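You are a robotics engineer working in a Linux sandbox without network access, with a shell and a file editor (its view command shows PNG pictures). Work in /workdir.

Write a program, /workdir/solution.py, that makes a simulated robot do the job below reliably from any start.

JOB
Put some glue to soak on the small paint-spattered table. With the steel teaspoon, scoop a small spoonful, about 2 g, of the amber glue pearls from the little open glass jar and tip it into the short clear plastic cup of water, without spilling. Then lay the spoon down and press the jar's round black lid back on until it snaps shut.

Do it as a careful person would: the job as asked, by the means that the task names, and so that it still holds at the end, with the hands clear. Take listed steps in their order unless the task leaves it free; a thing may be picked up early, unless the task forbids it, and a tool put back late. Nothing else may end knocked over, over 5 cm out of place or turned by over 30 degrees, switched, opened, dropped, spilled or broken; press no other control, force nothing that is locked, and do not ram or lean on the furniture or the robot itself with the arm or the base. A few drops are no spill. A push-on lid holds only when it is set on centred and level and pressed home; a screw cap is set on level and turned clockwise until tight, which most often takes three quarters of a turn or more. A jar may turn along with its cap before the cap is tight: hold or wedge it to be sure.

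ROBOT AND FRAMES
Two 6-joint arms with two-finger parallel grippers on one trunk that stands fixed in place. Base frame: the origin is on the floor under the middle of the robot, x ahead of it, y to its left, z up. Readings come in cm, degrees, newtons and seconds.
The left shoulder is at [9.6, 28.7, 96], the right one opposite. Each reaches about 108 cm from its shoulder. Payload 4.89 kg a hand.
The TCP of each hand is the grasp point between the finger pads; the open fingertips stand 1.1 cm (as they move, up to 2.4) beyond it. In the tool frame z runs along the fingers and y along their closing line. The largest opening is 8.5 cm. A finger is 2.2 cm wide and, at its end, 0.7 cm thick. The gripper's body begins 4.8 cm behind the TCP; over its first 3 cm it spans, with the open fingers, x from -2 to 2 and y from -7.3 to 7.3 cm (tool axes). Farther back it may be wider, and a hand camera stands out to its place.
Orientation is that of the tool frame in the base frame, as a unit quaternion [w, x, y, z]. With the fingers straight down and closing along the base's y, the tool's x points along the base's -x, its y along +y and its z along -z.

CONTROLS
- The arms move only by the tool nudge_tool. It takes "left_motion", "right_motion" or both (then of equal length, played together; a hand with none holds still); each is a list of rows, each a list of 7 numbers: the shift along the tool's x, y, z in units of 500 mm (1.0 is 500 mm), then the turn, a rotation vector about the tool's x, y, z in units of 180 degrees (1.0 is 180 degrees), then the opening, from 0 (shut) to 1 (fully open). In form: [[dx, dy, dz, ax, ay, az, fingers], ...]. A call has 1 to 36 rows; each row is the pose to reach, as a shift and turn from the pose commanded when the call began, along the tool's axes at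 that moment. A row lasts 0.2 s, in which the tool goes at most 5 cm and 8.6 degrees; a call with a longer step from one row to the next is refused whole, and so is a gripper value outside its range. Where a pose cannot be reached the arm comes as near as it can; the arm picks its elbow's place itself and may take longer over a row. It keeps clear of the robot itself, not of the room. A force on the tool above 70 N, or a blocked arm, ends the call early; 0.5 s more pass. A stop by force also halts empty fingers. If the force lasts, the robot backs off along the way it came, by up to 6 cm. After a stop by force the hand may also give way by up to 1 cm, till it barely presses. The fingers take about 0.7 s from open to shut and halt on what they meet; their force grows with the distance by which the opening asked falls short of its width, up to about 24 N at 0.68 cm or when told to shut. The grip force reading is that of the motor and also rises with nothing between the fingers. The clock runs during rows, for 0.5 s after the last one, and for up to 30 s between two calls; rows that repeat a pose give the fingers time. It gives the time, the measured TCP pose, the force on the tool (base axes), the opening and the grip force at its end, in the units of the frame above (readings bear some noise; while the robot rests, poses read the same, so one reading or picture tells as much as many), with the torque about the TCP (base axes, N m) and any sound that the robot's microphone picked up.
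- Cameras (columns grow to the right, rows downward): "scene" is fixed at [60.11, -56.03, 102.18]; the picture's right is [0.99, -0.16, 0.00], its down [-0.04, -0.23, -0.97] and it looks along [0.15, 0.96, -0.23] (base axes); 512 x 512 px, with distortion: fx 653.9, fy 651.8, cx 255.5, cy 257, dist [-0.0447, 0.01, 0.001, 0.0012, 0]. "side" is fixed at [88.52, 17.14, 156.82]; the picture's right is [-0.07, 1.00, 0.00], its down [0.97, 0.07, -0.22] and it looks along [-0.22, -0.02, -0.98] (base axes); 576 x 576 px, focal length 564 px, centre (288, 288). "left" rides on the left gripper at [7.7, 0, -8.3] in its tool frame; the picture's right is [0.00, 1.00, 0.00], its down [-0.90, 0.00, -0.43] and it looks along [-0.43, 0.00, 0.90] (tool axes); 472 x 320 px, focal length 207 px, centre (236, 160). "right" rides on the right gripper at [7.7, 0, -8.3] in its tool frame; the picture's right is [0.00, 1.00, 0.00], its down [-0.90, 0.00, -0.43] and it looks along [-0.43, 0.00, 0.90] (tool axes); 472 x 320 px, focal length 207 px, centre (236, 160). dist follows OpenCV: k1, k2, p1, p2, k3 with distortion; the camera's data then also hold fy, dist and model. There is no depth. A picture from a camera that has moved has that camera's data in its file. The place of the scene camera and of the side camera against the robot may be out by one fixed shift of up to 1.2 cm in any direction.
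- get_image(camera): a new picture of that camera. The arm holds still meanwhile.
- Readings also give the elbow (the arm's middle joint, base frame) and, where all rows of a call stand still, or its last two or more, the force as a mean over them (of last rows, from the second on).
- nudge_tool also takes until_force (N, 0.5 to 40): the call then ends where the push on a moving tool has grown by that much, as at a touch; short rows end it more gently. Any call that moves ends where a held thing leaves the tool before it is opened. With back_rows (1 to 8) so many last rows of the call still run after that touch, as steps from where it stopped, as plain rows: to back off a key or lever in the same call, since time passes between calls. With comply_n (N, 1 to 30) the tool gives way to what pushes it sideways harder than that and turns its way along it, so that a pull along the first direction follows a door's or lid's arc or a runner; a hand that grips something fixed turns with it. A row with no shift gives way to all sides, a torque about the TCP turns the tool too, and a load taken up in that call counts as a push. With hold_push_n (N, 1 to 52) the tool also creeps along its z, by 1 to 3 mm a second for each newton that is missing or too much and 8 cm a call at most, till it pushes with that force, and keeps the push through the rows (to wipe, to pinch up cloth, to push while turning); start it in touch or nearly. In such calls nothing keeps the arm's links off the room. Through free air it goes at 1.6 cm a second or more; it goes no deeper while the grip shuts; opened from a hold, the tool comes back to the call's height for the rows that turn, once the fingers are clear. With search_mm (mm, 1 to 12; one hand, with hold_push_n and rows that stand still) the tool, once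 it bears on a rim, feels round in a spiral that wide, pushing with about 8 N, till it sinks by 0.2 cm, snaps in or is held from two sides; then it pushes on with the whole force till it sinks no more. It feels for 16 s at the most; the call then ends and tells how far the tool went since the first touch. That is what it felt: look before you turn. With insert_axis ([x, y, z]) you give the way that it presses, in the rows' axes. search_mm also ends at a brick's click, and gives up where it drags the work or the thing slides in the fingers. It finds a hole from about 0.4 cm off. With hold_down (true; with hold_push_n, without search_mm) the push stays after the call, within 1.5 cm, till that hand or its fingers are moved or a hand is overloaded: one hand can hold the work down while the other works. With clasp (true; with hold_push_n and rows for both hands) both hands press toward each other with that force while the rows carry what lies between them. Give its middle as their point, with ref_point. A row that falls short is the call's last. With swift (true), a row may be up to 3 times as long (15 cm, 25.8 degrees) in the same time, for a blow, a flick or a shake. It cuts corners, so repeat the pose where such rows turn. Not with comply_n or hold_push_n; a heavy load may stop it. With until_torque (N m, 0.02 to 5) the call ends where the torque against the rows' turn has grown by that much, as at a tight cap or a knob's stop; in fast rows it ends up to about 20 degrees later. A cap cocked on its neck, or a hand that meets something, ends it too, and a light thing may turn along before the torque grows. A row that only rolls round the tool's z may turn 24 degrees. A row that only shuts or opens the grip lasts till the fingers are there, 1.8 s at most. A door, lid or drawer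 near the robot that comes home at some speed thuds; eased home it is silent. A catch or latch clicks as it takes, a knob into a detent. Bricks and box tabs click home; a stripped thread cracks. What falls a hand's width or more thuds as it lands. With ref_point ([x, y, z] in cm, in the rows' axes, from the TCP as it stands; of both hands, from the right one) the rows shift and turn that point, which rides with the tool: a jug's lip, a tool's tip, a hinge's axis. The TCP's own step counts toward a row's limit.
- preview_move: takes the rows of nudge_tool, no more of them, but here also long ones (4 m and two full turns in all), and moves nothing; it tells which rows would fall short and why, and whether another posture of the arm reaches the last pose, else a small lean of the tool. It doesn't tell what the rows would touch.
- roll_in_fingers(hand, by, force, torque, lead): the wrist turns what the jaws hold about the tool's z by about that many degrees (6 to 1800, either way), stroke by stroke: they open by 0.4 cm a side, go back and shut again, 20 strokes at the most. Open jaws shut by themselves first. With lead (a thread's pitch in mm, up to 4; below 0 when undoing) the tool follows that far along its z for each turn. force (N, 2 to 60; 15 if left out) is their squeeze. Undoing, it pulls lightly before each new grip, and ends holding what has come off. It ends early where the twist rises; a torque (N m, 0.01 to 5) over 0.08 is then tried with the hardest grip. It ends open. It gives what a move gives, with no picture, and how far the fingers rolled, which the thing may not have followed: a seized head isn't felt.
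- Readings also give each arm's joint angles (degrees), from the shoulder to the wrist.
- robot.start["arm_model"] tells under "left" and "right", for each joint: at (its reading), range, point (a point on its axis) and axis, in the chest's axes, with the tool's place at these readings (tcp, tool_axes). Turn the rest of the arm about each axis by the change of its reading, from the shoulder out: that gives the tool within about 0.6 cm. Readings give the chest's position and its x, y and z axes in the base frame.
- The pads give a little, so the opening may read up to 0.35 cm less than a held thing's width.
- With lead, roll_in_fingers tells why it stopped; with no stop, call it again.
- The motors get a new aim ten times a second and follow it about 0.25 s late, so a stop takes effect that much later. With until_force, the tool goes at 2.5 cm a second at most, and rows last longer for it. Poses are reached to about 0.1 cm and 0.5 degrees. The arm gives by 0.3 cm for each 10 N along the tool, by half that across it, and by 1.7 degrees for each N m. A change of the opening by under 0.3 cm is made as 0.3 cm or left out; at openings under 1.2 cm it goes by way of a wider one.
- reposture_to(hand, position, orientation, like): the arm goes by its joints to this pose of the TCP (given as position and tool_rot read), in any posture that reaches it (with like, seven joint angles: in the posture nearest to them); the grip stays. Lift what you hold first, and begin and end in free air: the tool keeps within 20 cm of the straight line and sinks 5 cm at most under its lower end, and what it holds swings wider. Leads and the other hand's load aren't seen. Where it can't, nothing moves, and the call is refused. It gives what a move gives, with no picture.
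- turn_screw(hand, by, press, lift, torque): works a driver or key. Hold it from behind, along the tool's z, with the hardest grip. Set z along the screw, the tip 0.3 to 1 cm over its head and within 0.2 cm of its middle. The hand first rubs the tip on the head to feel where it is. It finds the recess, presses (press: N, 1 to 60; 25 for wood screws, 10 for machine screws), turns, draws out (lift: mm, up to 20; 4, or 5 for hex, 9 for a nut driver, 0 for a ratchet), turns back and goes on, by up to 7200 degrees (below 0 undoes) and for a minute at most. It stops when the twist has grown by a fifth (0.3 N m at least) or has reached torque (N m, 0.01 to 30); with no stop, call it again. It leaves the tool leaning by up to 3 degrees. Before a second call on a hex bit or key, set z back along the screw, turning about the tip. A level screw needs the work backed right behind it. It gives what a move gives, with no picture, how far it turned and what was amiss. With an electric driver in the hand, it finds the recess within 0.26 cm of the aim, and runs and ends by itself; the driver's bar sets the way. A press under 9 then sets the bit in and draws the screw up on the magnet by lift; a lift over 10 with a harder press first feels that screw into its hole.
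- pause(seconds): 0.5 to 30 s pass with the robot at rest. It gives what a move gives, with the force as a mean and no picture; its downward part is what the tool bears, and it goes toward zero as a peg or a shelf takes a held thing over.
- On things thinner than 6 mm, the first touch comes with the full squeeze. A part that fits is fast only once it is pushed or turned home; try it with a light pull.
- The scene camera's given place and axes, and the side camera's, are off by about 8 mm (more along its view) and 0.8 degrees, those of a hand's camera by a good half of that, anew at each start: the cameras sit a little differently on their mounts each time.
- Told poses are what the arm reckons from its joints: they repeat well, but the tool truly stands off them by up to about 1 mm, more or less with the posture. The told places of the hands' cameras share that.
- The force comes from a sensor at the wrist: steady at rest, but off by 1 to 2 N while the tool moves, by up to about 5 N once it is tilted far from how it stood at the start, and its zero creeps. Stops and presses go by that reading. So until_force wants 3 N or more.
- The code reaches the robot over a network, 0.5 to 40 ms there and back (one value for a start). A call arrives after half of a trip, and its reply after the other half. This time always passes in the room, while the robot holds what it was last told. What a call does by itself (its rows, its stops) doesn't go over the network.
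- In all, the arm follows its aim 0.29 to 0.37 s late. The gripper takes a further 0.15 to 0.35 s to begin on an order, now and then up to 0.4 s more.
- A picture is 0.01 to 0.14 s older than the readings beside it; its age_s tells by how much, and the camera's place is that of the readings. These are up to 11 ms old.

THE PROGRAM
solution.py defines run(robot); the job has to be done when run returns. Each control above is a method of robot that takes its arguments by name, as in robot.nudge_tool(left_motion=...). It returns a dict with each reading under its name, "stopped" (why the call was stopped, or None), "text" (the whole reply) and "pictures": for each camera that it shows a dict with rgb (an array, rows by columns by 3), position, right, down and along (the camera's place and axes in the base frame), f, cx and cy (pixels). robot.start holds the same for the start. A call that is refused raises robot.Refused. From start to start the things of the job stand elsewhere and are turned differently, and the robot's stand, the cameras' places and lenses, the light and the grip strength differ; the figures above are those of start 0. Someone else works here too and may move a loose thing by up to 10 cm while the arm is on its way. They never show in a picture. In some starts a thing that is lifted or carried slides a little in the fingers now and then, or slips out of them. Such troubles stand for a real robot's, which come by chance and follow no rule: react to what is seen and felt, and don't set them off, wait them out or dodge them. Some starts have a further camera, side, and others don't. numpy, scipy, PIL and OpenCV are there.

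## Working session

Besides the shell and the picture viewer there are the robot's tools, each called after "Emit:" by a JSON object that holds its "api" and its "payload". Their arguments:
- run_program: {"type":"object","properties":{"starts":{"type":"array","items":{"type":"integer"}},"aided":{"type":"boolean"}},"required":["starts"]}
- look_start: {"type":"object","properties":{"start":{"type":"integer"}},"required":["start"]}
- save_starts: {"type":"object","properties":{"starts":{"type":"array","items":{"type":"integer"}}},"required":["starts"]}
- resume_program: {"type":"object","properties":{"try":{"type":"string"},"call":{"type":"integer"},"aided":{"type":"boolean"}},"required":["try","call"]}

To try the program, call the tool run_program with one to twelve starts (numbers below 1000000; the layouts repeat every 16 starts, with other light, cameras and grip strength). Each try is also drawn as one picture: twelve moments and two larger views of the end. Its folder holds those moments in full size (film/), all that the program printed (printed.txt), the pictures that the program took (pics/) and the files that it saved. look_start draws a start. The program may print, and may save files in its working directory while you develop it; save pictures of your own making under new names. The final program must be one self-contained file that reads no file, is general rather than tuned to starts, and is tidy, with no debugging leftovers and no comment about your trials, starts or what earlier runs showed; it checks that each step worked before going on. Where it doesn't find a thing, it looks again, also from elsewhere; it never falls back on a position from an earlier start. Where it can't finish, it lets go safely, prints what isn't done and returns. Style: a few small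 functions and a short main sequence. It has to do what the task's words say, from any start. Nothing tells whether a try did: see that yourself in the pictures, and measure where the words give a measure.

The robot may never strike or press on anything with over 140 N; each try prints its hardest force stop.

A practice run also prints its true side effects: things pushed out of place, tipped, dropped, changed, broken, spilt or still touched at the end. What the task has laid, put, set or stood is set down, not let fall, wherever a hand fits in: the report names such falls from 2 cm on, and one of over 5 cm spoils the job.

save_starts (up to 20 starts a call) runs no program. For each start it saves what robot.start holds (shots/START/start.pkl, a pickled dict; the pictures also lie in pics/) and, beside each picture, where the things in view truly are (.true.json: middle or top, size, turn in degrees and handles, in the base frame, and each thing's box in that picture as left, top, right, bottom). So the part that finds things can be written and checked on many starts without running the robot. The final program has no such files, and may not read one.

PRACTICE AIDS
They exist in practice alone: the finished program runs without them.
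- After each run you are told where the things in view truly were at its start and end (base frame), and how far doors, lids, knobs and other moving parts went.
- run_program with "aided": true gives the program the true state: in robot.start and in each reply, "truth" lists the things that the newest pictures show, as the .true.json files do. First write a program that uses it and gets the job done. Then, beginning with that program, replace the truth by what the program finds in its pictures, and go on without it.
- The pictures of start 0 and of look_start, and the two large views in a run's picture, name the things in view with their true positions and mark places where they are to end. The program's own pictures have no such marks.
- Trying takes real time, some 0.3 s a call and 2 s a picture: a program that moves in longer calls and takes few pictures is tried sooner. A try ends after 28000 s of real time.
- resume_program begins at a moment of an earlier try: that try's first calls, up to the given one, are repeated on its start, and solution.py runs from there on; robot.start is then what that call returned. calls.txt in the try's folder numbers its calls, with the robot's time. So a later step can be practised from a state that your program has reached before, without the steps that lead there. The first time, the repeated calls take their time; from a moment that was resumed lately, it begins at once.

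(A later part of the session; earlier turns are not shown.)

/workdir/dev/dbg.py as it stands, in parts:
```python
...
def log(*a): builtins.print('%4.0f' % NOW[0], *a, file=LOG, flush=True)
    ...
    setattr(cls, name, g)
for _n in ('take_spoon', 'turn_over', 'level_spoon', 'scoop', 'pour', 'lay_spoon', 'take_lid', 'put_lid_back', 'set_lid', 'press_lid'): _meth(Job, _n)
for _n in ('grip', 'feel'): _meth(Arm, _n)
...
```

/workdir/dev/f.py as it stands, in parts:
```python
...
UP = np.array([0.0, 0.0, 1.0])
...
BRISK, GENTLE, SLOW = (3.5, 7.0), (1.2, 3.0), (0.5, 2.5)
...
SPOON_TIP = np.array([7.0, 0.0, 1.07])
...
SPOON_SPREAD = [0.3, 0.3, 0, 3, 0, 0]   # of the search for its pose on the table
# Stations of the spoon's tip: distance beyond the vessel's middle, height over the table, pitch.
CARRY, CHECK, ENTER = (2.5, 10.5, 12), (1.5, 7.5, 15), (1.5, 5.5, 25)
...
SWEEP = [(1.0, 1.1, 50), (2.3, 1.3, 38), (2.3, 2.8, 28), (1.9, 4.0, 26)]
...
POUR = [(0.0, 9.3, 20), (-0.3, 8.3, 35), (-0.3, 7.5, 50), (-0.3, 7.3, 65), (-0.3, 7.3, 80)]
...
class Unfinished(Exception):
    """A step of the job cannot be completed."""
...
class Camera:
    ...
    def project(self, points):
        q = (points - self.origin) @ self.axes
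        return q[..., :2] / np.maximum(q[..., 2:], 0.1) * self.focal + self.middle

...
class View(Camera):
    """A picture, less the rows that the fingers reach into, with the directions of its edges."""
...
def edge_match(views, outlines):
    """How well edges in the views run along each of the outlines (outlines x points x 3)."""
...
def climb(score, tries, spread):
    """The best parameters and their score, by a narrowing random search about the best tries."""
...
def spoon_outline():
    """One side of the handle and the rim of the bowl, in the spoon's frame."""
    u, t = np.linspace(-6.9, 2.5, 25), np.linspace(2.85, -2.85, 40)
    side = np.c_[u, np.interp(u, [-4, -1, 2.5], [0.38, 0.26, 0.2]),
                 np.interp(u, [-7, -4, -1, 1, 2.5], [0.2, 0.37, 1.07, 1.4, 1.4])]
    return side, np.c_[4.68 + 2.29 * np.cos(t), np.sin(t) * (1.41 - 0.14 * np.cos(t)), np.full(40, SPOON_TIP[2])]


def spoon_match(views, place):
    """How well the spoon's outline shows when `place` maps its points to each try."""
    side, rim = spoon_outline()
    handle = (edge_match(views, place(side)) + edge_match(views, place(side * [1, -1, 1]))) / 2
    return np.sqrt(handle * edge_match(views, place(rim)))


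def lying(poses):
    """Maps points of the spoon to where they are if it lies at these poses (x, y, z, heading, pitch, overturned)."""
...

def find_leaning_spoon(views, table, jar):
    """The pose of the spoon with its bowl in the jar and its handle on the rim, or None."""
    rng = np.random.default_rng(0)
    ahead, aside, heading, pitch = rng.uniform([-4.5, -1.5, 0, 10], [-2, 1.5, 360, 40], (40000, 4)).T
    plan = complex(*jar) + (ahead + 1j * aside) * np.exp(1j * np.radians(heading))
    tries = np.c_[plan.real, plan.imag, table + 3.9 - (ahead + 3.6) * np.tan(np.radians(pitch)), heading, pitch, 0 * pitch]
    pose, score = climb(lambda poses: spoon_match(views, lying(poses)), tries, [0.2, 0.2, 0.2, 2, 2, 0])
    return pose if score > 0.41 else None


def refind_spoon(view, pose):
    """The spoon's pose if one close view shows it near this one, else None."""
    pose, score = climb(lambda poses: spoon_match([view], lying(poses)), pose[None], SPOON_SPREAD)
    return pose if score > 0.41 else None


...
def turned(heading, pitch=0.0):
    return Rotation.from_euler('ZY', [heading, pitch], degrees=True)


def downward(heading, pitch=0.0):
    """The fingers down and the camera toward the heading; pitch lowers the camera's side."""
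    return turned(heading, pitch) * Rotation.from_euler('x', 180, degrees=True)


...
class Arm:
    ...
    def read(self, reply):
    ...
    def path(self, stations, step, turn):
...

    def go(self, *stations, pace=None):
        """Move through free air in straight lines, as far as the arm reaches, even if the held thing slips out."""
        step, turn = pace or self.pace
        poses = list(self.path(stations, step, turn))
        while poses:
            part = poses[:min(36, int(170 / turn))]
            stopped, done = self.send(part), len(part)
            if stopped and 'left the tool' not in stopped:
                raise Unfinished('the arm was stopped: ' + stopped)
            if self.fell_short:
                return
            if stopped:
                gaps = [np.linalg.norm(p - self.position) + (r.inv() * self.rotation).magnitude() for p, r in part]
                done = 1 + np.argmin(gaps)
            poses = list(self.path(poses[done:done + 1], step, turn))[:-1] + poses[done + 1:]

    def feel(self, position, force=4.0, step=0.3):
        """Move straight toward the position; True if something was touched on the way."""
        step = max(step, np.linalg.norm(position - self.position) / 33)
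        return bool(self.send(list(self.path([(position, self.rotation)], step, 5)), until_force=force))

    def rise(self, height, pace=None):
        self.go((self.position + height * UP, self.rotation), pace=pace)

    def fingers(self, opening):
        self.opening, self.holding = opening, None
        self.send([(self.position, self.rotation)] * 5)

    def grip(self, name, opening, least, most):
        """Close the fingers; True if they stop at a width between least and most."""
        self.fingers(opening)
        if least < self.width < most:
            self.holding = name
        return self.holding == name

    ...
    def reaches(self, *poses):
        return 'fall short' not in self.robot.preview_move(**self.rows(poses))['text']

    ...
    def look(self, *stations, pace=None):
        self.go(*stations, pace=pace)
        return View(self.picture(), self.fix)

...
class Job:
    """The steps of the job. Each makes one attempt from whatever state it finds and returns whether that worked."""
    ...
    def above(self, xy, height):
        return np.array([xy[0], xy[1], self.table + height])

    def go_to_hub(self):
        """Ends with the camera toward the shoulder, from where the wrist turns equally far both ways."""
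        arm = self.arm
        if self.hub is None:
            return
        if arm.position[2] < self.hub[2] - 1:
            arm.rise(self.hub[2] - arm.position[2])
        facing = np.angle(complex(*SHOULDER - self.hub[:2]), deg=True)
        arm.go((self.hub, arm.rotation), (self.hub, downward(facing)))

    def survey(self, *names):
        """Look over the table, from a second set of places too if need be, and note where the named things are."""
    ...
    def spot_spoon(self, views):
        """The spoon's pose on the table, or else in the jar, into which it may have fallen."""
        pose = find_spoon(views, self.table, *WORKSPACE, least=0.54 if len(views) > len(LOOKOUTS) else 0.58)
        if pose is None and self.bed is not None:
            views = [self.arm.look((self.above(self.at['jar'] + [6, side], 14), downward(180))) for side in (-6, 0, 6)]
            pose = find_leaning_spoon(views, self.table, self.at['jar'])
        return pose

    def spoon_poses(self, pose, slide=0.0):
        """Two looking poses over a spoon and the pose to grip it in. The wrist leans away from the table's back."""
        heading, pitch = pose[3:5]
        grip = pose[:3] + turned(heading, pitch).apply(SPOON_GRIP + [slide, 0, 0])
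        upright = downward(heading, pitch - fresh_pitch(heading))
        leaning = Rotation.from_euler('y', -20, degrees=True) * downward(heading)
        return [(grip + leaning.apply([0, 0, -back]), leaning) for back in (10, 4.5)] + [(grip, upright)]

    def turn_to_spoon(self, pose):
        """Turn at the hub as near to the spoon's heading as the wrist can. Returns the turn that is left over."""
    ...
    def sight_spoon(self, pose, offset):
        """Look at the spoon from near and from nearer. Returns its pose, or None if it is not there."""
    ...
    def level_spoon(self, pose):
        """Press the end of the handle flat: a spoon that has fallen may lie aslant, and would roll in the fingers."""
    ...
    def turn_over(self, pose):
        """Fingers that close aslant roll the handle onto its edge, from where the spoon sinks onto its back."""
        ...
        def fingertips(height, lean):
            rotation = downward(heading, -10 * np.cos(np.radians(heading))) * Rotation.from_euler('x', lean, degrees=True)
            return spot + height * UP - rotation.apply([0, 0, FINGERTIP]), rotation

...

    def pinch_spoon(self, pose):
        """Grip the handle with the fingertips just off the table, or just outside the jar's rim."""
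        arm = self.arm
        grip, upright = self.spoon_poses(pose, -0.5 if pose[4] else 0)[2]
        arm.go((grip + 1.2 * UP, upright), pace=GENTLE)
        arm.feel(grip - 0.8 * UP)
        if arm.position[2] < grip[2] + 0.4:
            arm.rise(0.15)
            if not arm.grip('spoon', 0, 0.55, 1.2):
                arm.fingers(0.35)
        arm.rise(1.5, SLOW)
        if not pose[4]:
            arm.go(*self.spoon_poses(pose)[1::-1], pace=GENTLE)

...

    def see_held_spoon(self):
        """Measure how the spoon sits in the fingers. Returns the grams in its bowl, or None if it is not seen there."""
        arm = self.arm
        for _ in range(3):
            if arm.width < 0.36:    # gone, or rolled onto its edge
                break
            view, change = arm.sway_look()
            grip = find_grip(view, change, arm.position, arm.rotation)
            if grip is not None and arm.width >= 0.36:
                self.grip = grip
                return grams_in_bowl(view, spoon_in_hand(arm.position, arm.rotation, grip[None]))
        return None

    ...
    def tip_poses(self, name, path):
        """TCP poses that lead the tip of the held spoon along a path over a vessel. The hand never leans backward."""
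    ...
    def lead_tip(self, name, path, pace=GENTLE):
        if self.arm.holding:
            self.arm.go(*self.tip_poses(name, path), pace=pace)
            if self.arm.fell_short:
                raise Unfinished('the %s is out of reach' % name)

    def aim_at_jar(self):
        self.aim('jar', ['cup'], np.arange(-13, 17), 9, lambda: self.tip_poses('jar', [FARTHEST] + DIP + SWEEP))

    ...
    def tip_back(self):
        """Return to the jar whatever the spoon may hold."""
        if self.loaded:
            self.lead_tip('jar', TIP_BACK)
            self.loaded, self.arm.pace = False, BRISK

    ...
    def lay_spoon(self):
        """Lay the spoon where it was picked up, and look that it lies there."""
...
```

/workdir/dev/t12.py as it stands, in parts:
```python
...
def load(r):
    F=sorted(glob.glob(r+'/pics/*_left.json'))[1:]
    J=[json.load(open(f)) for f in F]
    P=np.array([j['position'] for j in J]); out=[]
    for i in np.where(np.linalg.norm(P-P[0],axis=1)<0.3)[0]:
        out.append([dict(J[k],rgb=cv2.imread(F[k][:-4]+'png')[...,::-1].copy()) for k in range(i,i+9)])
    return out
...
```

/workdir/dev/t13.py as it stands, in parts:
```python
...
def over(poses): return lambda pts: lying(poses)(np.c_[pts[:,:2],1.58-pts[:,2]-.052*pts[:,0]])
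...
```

View /workdir/v.png

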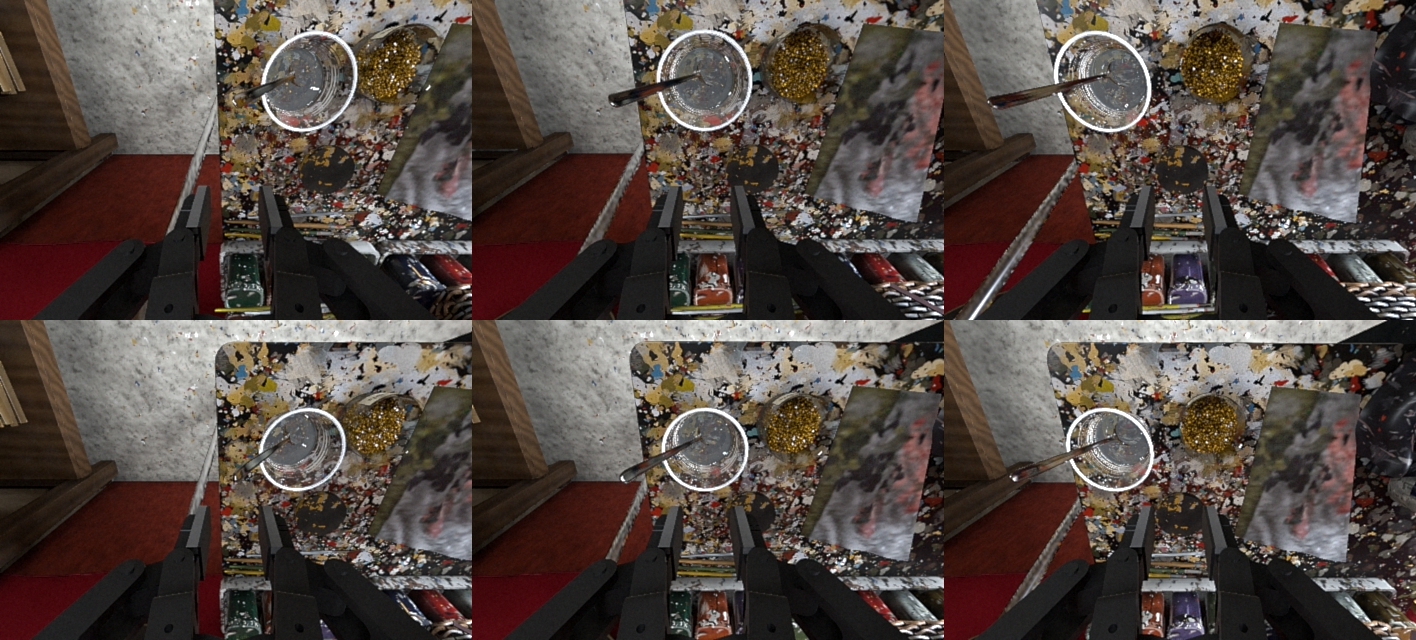

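```bash
cd /workdir && cat > dev/t15.py <<'E'
import sys,pickle; sys.path.insert(0,'dev')
from f import *
LEANS = {'jar': (1.2, 3.3, 5.0), 'cup': (0.3, 0.8, 7.85)}
def fl(views, table, centre, low, high, rim):
    rng = np.random.default_rng(0)
    ahead, aside, height, heading = rng.uniform([0, -1.5, low, 0], [3.3, 1.5, high, 360], (30000, 4)).T
    plan = complex(*centre) + (ahead + 1j * aside) * np.exp(1j * np.radians(heading))
    pitch = np.degrees(np.arctan2(rim + 0.4 - height, ahead + 3.6))
    tries = np.c_[plan.real, plan.imag, table + height, heading, pitch, 0 * pitch]
    tries[:, :3] = lying(tries)(-SPOON_TIP[None])[:, 0]
    return climb(lambda poses: spoon_match(views, lying(poses)), tries, [0.2, 0.2, 0.2, 2, 2, 0])
S,fix,table,at=pickle.load(open(sys.argv[1]+'/s.pkl','rb'))
V=[View(s,fix) for s in S]; ims=[]
for views,SS in ((V[:3],S[:3]),(V[3:],S[3:])):
    for n in ('jar','cup'):
        p,sc=fl(views,table,at[n],*LEANS[n]); side,rim=spoon_outline(); pl=lying(p[None])
        print(n,np.round(p,1),round(sc,2),'mid',np.round(pl(np.array([[0,0,.7]]))[0,0],1),[edge_match(views,pl(x)).round(2) for x in (side,side*[1,-1,1],rim)],[round(float(spoon_match([v],pl)[0]),2) for v in views])
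    for v,s in zip(views,SS):
        im=cv2.resize(s['rgb'][:185,80:330,::-1],None,fx=2,fy=2,interpolation=cv2.INTER_CUBIC)
        for x in (side,side*[1,-1,1],rim):
            for q in v.project(pl(x))[0][::2]: cv2.circle(im,tuple(((q-[80,0]+.5)*2).astype(int)),1,(0,255,0),-1)
        ims.append(im)
cv2.imwrite('v.png',np.vstack([np.hstack(ims[:3]),np.hstack(ims[3:])]))
E
python dev/t15.py runs/048_start97
```

```text
jar [ 76.4  17.9  70.8 132.4  21.6   0. ] 0.33 mid [76.2 18.1 71.4] [array([0.31]), array([0.4]), array([0.31])] [0.43, 0.25, 0.3]
cup [ 76.2  10.1  72.  104.2  53.6   0. ] 0.47 mid [76.  10.6 72.4] [array([0.91]), array([0.63]), array([0.29])] [0.31, 0.55, 0.53]
jar [ 76.9  17.7  70.9 135.7  20.2   0. ] 0.35 mid [76.7 17.9 71.5] [array([0.25]), array([0.3]), array([0.44])] [0.41, 0.28, 0.34]
cup [ 76.3   9.9  71.9 107.3  45.8   0. ] 0.47 mid [76.1 10.4 72.4] [array([0.72]), array([0.53]), array([0.36])] [0.29, 0.63, 0.49]
```

View /workdir/v.png

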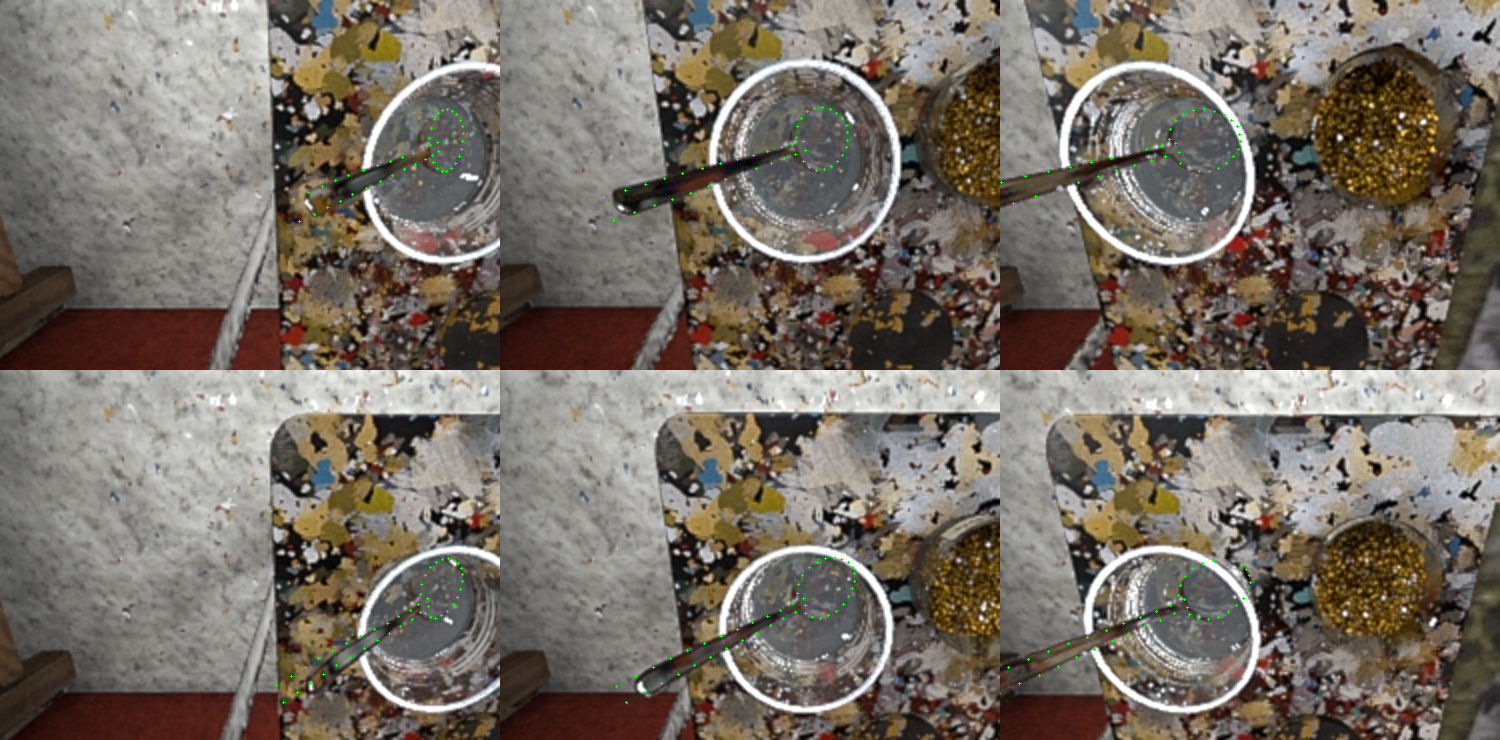

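View /workdir/runs/044_start97/film.png

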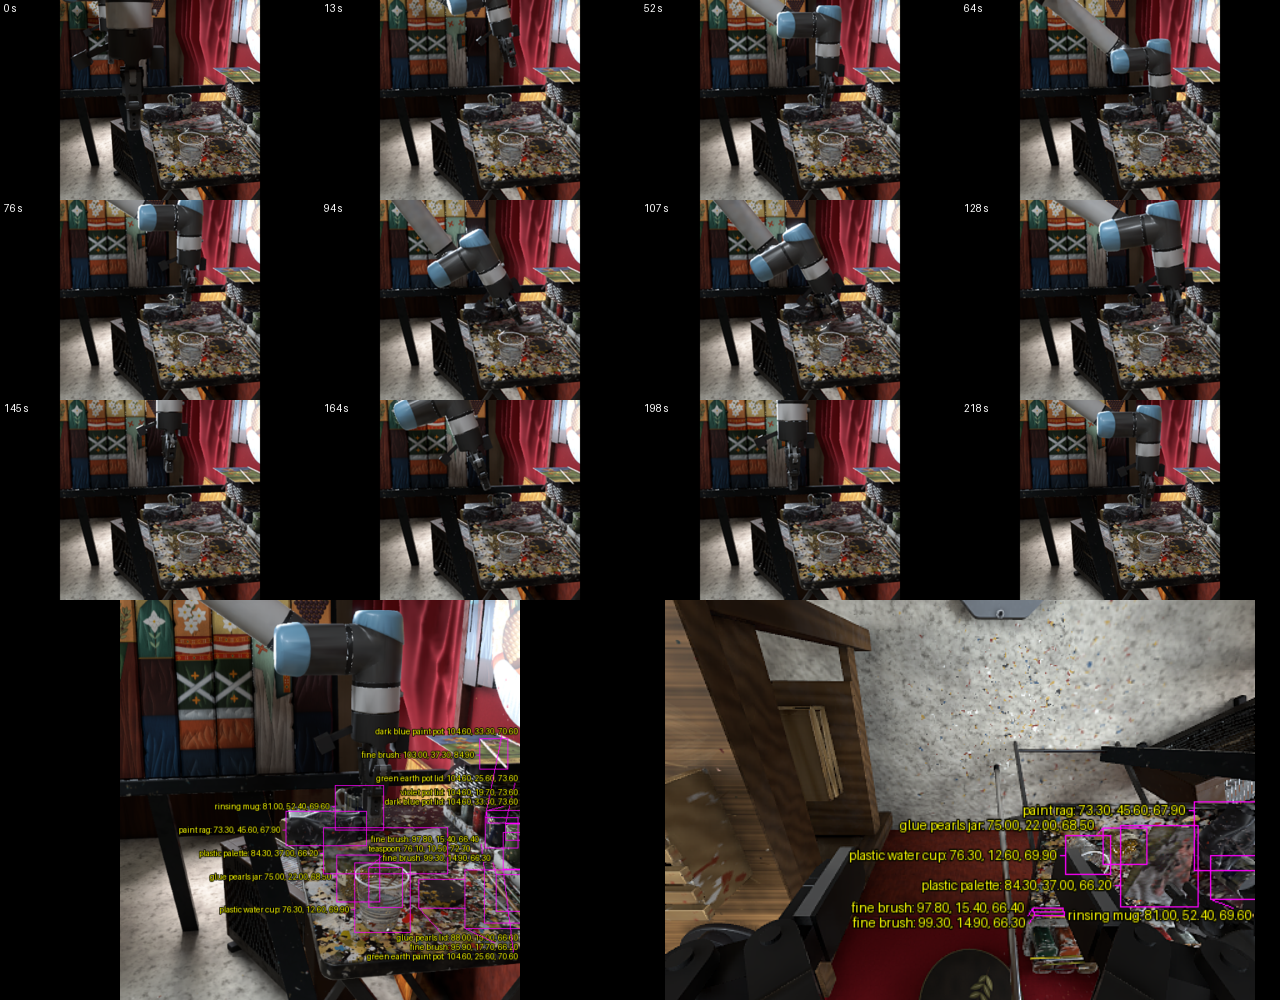

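```bash
cd /workdir && python - <<'E'
s=open('dev/f.py').read()
def rep(a,b):
    global s
    assert s.count(a)==1,(s.count(a),a)
    s=s.replace(a,b)
a=s.index('def find_leaning_spoon'); b=s.index('def refind_spoon')
s=s[:a]+'''def find_leaning_spoon(views, table, centre, low, high, rim):
    """The pose of the spoon with its tip in a vessel and its handle on the rim, or None."""
    rng = np.random.default_rng(0)
    ahead, aside, height, heading = rng.uniform([0, -1.5, low, 0], [3.3, 1.5, high, 360], (40000, 4)).T
    tip = complex(*centre) + (ahead + 1j * aside) * np.exp(1j * np.radians(heading))
    pitch = np.degrees(np.arctan2(rim + 0.4 - height, ahead + 3.6))
    tries = np.c_[tip.real, tip.imag, table + height, heading, pitch, 0 * pitch]
    tries[:, :3] = lying(tries)(-SPOON_TIP[None])[:, 0]
    pose, score = climb(lambda poses: spoon_match(views, lying(poses)), tries, [0.2, 0.2, 0.2, 2, 2, 0])
    return pose if score > 0.41 else None


'''+s[b:]
rep('''# Stations of the spoon's tip:''','''# What a slipping spoon can fall into: the lowest and highest rest for its tip, and the height of the rim.
VESSELS = {'jar': (1.2, 3.3, 5.0), 'cup': (0.3, 0.8, 7.85)}
# Stations of the spoon's tip:''')
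rep('''        """The spoon's pose on the table, or else in the jar, into which it may have fallen."""
''','''        """The spoon's pose on the table, or else in a vessel into which it may have fallen."""
''')
rep('''        if pose is None and self.bed is not None:
            views = [self.arm.look((self.above(self.at['jar'] + [6, side], 14), downward(180))) for side in (-6, 0, 6)]
            pose = find_leaning_spoon(views, self.table, self.at['jar'])
''','''        for name, heights in VESSELS.items():
            if pose is None and self.bed is not None:
                views = [self.arm.look((self.above(self.at[name] + [6, side], 16), downward(180)))
                         for side in (-6, 0, 6)]
                pose = find_leaning_spoon(views, self.table, self.at[name], *heights)
''')
rep('''    def go(self, *stations, pace=None):
        """Move through free air in straight lines, as far as the arm reaches, even if the held thing slips out."""
''','''    def go(self, *stations, pace=None, until_slip=False):
        """Move through free air in straight lines, as far as the arm reaches."""
''')
rep('''            if self.fell_short:
                return
''','''            if self.fell_short or until_slip and not self.holding:
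                return
''')
rep('''        if self.arm.holding:
            self.arm.go(*self.tip_poses(name, path), pace=pace)
            if self.arm.fell_short:
                raise Unfinished('the %s is out of reach' % name)
''','''        """If the spoon slips out on the way, the hand rises clear of it."""
        if self.arm.holding:
            self.arm.go(*self.tip_poses(name, path), pace=pace, until_slip=True)
            if self.arm.fell_short:
                raise Unfinished('the %s is out of reach' % name)
            if not self.arm.holding:
                self.arm.rise(7, GENTLE)
''')
rep('''        arm.go((self.hub, arm.rotation), (self.hub, downward(facing)))
''','''        arm.go((np.r_[self.hub[:2], arm.position[2]], arm.rotation), (self.hub, downward(facing)))
''')
a=s.index('    def pinch_spoon'); b=s.index('    def see_held_spoon')
s=s[:a]+'''    def pinch_spoon(self, pose, slide=0.0):
        """Grip the handle with the fingertips just off what it rests on."""
        arm, (grip, upright) = self.arm, self.spoon_poses(pose, slide)[2]
        arm.go((grip + 1.2 * UP, upright), pace=GENTLE)
        arm.feel(grip - 0.8 * UP)
        if arm.position[2] < grip[2] + 0.4:
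            arm.rise(0.15)
            if not arm.grip('spoon', 0, 0.55, 1.2):
                arm.fingers(0.35)
        self.grip = np.array([slide, 0, 0])
        arm.rise(1.5, SLOW)

    def fish_out_spoon(self, pose):
        """Grip the handle outside the vessel's rim and lift it out. Pearls that it takes from the jar go back."""
        arm, name = self.arm, min(VESSELS, key=lambda name: np.linalg.norm(self.at[name] - pose[:2]))
        self.pinch_spoon(pose, -0.5 if name == 'jar' else -2.8)
        arm.rise(VESSELS[name][2], GENTLE)
        arm.go((arm.position, downward(pose[3])), pace=GENTLE)
        if name == 'jar':
            self.loaded, arm.pace = True, GENTLE
            if abs(pose[3] - self.heading.get('jar', np.inf)) > 60:
                self.go_to_hub()
                self.aim_at_jar()
            self.tip_back()

    def lift_spoon(self, pose, offset):
        """Pick the spoon up off the table, after a close look. One that lies face down is only turned over."""
        pose = self.sight_spoon(pose, offset)
        if pose is not None and pose[5]:
            self.turn_over(pose)
            return
        if pose is not None and self.bed is not None:
            self.level_spoon(pose + offset)
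            pose = self.sight_spoon(pose, offset)
        if pose is not None:
            self.bed = pose + offset if self.bed is None else self.bed
            self.pinch_spoon(pose + offset)
            self.arm.go(*self.spoon_poses(pose + offset)[1::-1], pace=GENTLE)

    def take_spoon(self):
        """Pick the spoon up from wherever it is, unless it is held already."""
        if self.arm.holding:
            return True
        self.arm.opening = 0.35
        if 'spoon' not in self.at:
            self.survey('spoon')
        pose = self.at.pop('spoon')
        offset = self.turn_to_spoon(pose)
        if pose[4]:
            self.arm.go(*self.spoon_poses(pose + offset, -2)[:2])
            self.fish_out_spoon(pose + offset)
        else:
            self.lift_spoon(pose, offset)
        self.go_to_hub()
        return self.arm.holding

'''+s[b:]
rep('''            rotation = downward(heading, -10 * np.cos(np.radians(heading))) * Rotation.from_euler('x', lean, degrees=True)
''','''            rotation = turned(heading, -10 * np.cos(np.radians(heading))) * Rotation.from_euler('x', 180 + lean, True)
''')
open('dev/f.py','w').write(s)
E
awk 'length>120{print FILENAME": "FNR}' dev/f.py; python -c "
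from scipy.spatial.transform import Rotation as R; import scipy; print(scipy.__version__, R.from_euler('x',190,True).as_rotvec())"
sed -i "s/'take_spoon', 'turn_over'/'take_spoon', 'fish_out_spoon', 'turn_over'/" dev/dbg.py
cat > dev/e23.py <<'E'

def run(robot):
    globals()['print'] = lambda *a: (log(*a), builtins.print(*a))
    job = Job(robot); arm = job.arm
    arm.opening = 0.35
    arm.rise(5)
    job.survey('jar', 'cup', 'lid')
    job.bed = np.array([82.7, 31.1, 66.4, 183.2, 0, 0]); job.hub = job.above([78.5, 29], 13)
    for _ in range(4):
        if job.lay_spoon(): break
E
cat dev/f.py dev/dbg.py dev/e23.py > solution.py
```

```text
1.16.1 [-2.96705973 -0.         -0.        ]
```

Emit:
{"api": "resume_program", "payload": {"try": "044_start97", "call": 82, "aided": true}}

```text
start 97: the program ran to its end; ended at 274 s after 72 calls; force stops 0; side effects: none; picture: runs/049_start97/film.png
truly, at the start (base frame, cm): teaspoon middle [82.7, 31.0, 67.1], turned -176.0 degrees; glue pearls jar middle [75.0, 22.0, 68.5], turned -90.0 degrees; plastic water cup middle [76.4, 12.1, 69.9], turned -113.0 degrees; square-headed lily slat middle [55.6, 65.9, 98.2], turned 0.0 degrees; coppered lily slat middle [47.5, 65.9, 97.9], turned 0.0 degrees; pale lily slat middle [64.1, 65.9, 98.1], turned 0.0 degrees; water lily slat middle [39.5, 65.9, 97.9], turned 0.0 degrees; grape slat middle [72.9, 65.9, 98.0], turned 0.0 degrees; laurel slat middle [31.8, 65.8, 97.6], turned 0.0 degrees; paint rag middle [73.3, 45.6, 67.9], its own corners [[65.0, 44.1, 65.7], [78.7, 41.1, 66.4], [81.0, 46.0, 66.4], [68.0, 49.4, 66.1]], 36% lying open; silvered olive slat middle [24.0, 65.8, 97.5], turned 0.0 degrees; rinsing mug middle [81.0, 52.4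, 69.6], turned 135.0 degrees; plastic palette middle [84.3, 37.0, 66.2], turned -90.0 degrees; glue pearls lid middle [88.0, 19.0, 66.6], turned -90.0 degrees; bead string middle [19.8, 61.9, 65.7]
truly, at the end (base frame, cm): teaspoon middle [79.4, 31.3, 67.1], turned 179.0 degrees; glue pearls jar middle [75.0, 22.0, 68.5], turned -90.0 degrees; plastic water cup middle [76.1, 12.1, 69.9], turned 20.0 degrees; plastic palette middle [83.6, 36.3, 66.2], turned -91.0 degrees; glue pearls lid middle [88.0, 19.0, 66.6], turned -90.0 degrees; paint rag middle [73.3, 45.4, 67.8], its own corners [[65.0, 44.3, 65.7], [78.3, 40.0, 66.4], [81.0, 46.0, 66.4], [68.0, 49.4, 66.1]], 38% lying open; fine brush middle [95.9, 17.7, 66.2], turned 94.0 degrees; rinsing mug middle [81.0, 52.4, 69.6], turned 135.0 degrees; fine brush middle [103.0, 37.3, 84.9], turned 77.0 degrees; fine brush middle [97.8, 15.4, 66.4], turned 87.0 degrees; green earth pot lid middle [104.6, 25.6, 73.6], turned -88.0 degrees; dark blue pot lid middle [104.6, 33.3, 73.6], turned -92.0 degrees; green earth paint pot middle [104.6, 25.6, 70.6], turned -88.0 degrees; dark blue paint pot middle [104.6, 33.3, 70.6], turned -92.0 degrees; fine brush middle [99.3, 14.9, 66.3], turned 87.0 degrees; violet pot lid middle [104.6, 19.7, 73.6], turned -91.0 degrees
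```

```bash
cd /workdir && cat runs/049_start97/log.txt
```

```text
 170   find_round jar [75.   22.11] [0.44]
 170   find_round cup [76.3  12.65] [1.42]
 170   find_round lid [87.97 19.17] [0.5]
 204   find_spoon None [0.51, 0.53, 0.52]
 216   find_leaning_spoon None [0.34]
 224   find_leaning_spoon [ 76.2    9.92  72.4  104.53  48.39   0.  ] [0.48]
 240 feel -> False w3.00 [76.6  8.5 77. ] TRUE [76.1, 10.5, 72.3] yaw 100.0 tilt 59 mid [4.78 0.03 1.88]
 244 grip spoon -> True w0.92 [76.6  8.5 77.1] TRUE [76.0, 10.5, 72.3] yaw 103.0 tilt 59 mid [ 4.87 -0.07  1.92]
 252 fish_out_spoon -> None w0.32 [76.5  8.5 86.5] TRUE [74.9, 13.3, 82.5] yaw 103.0 tilt 88 mid [ 5.09 -0.37  3.98]
 256 take_spoon -> spoon w0.32 [78.5 29.  79.1] TRUE [73.4, 28.6, 75.2] yaw 179.0 tilt 88 mid [ 5.07 -0.39  3.93]
 265 feel -> True w0.32 [84.9 31.2 68.8] TRUE [79.4, 30.4, 67.5] yaw -178.0 tilt 87 mid [ 5.5  -0.5   1.38]
 272   refind_spoon [ 79.42  31.4   66.4  179.81   0.     0.  ] [0.71]
 274 lay_spoon -> True w3.00 [78.5 29.  79.1] TRUE [79.4, 31.3, 67.1] yaw 179.0 tilt 13 mid [-0.91  2.25 12.  ]
```

```bash
cd /workdir && cat > dev/e24.py <<'E'

_lead = Job.lead_tip; DONE = []
def _lt(self, name, path, pace=GENTLE):
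    k = PLAN
    hit = (k < 4 and path is POUR) or (k >= 4 and path[-1] == SWEEP[-1])
    if hit and not DONE and self.arm.holding:
        DONE.append(1); arm = self.arm
        arm.go(*self.tip_poses(name, path[:k + 2] if k < 4 else path[:2 * k - 6]), pace=pace)
        arm.fingers(0.2); arm.fingers(0); log('LET GO', k, arm.width); arm.rise(7, GENTLE)
        return
    _lead(self, name, path, pace)
Job.lead_tip = _lt
_run2 = run
def run(robot):
    global PLAN
    PLAN = int(abs(robot.start['left_position'][0] * 100 + robot.start['left_position'][1] * 100)) % 6
    log('PLAN', PLAN)
    _run2(robot)
E
cat dev/f.py dev/dbg.py dev/e24.py > solution.py
```

```text
(no output)
```

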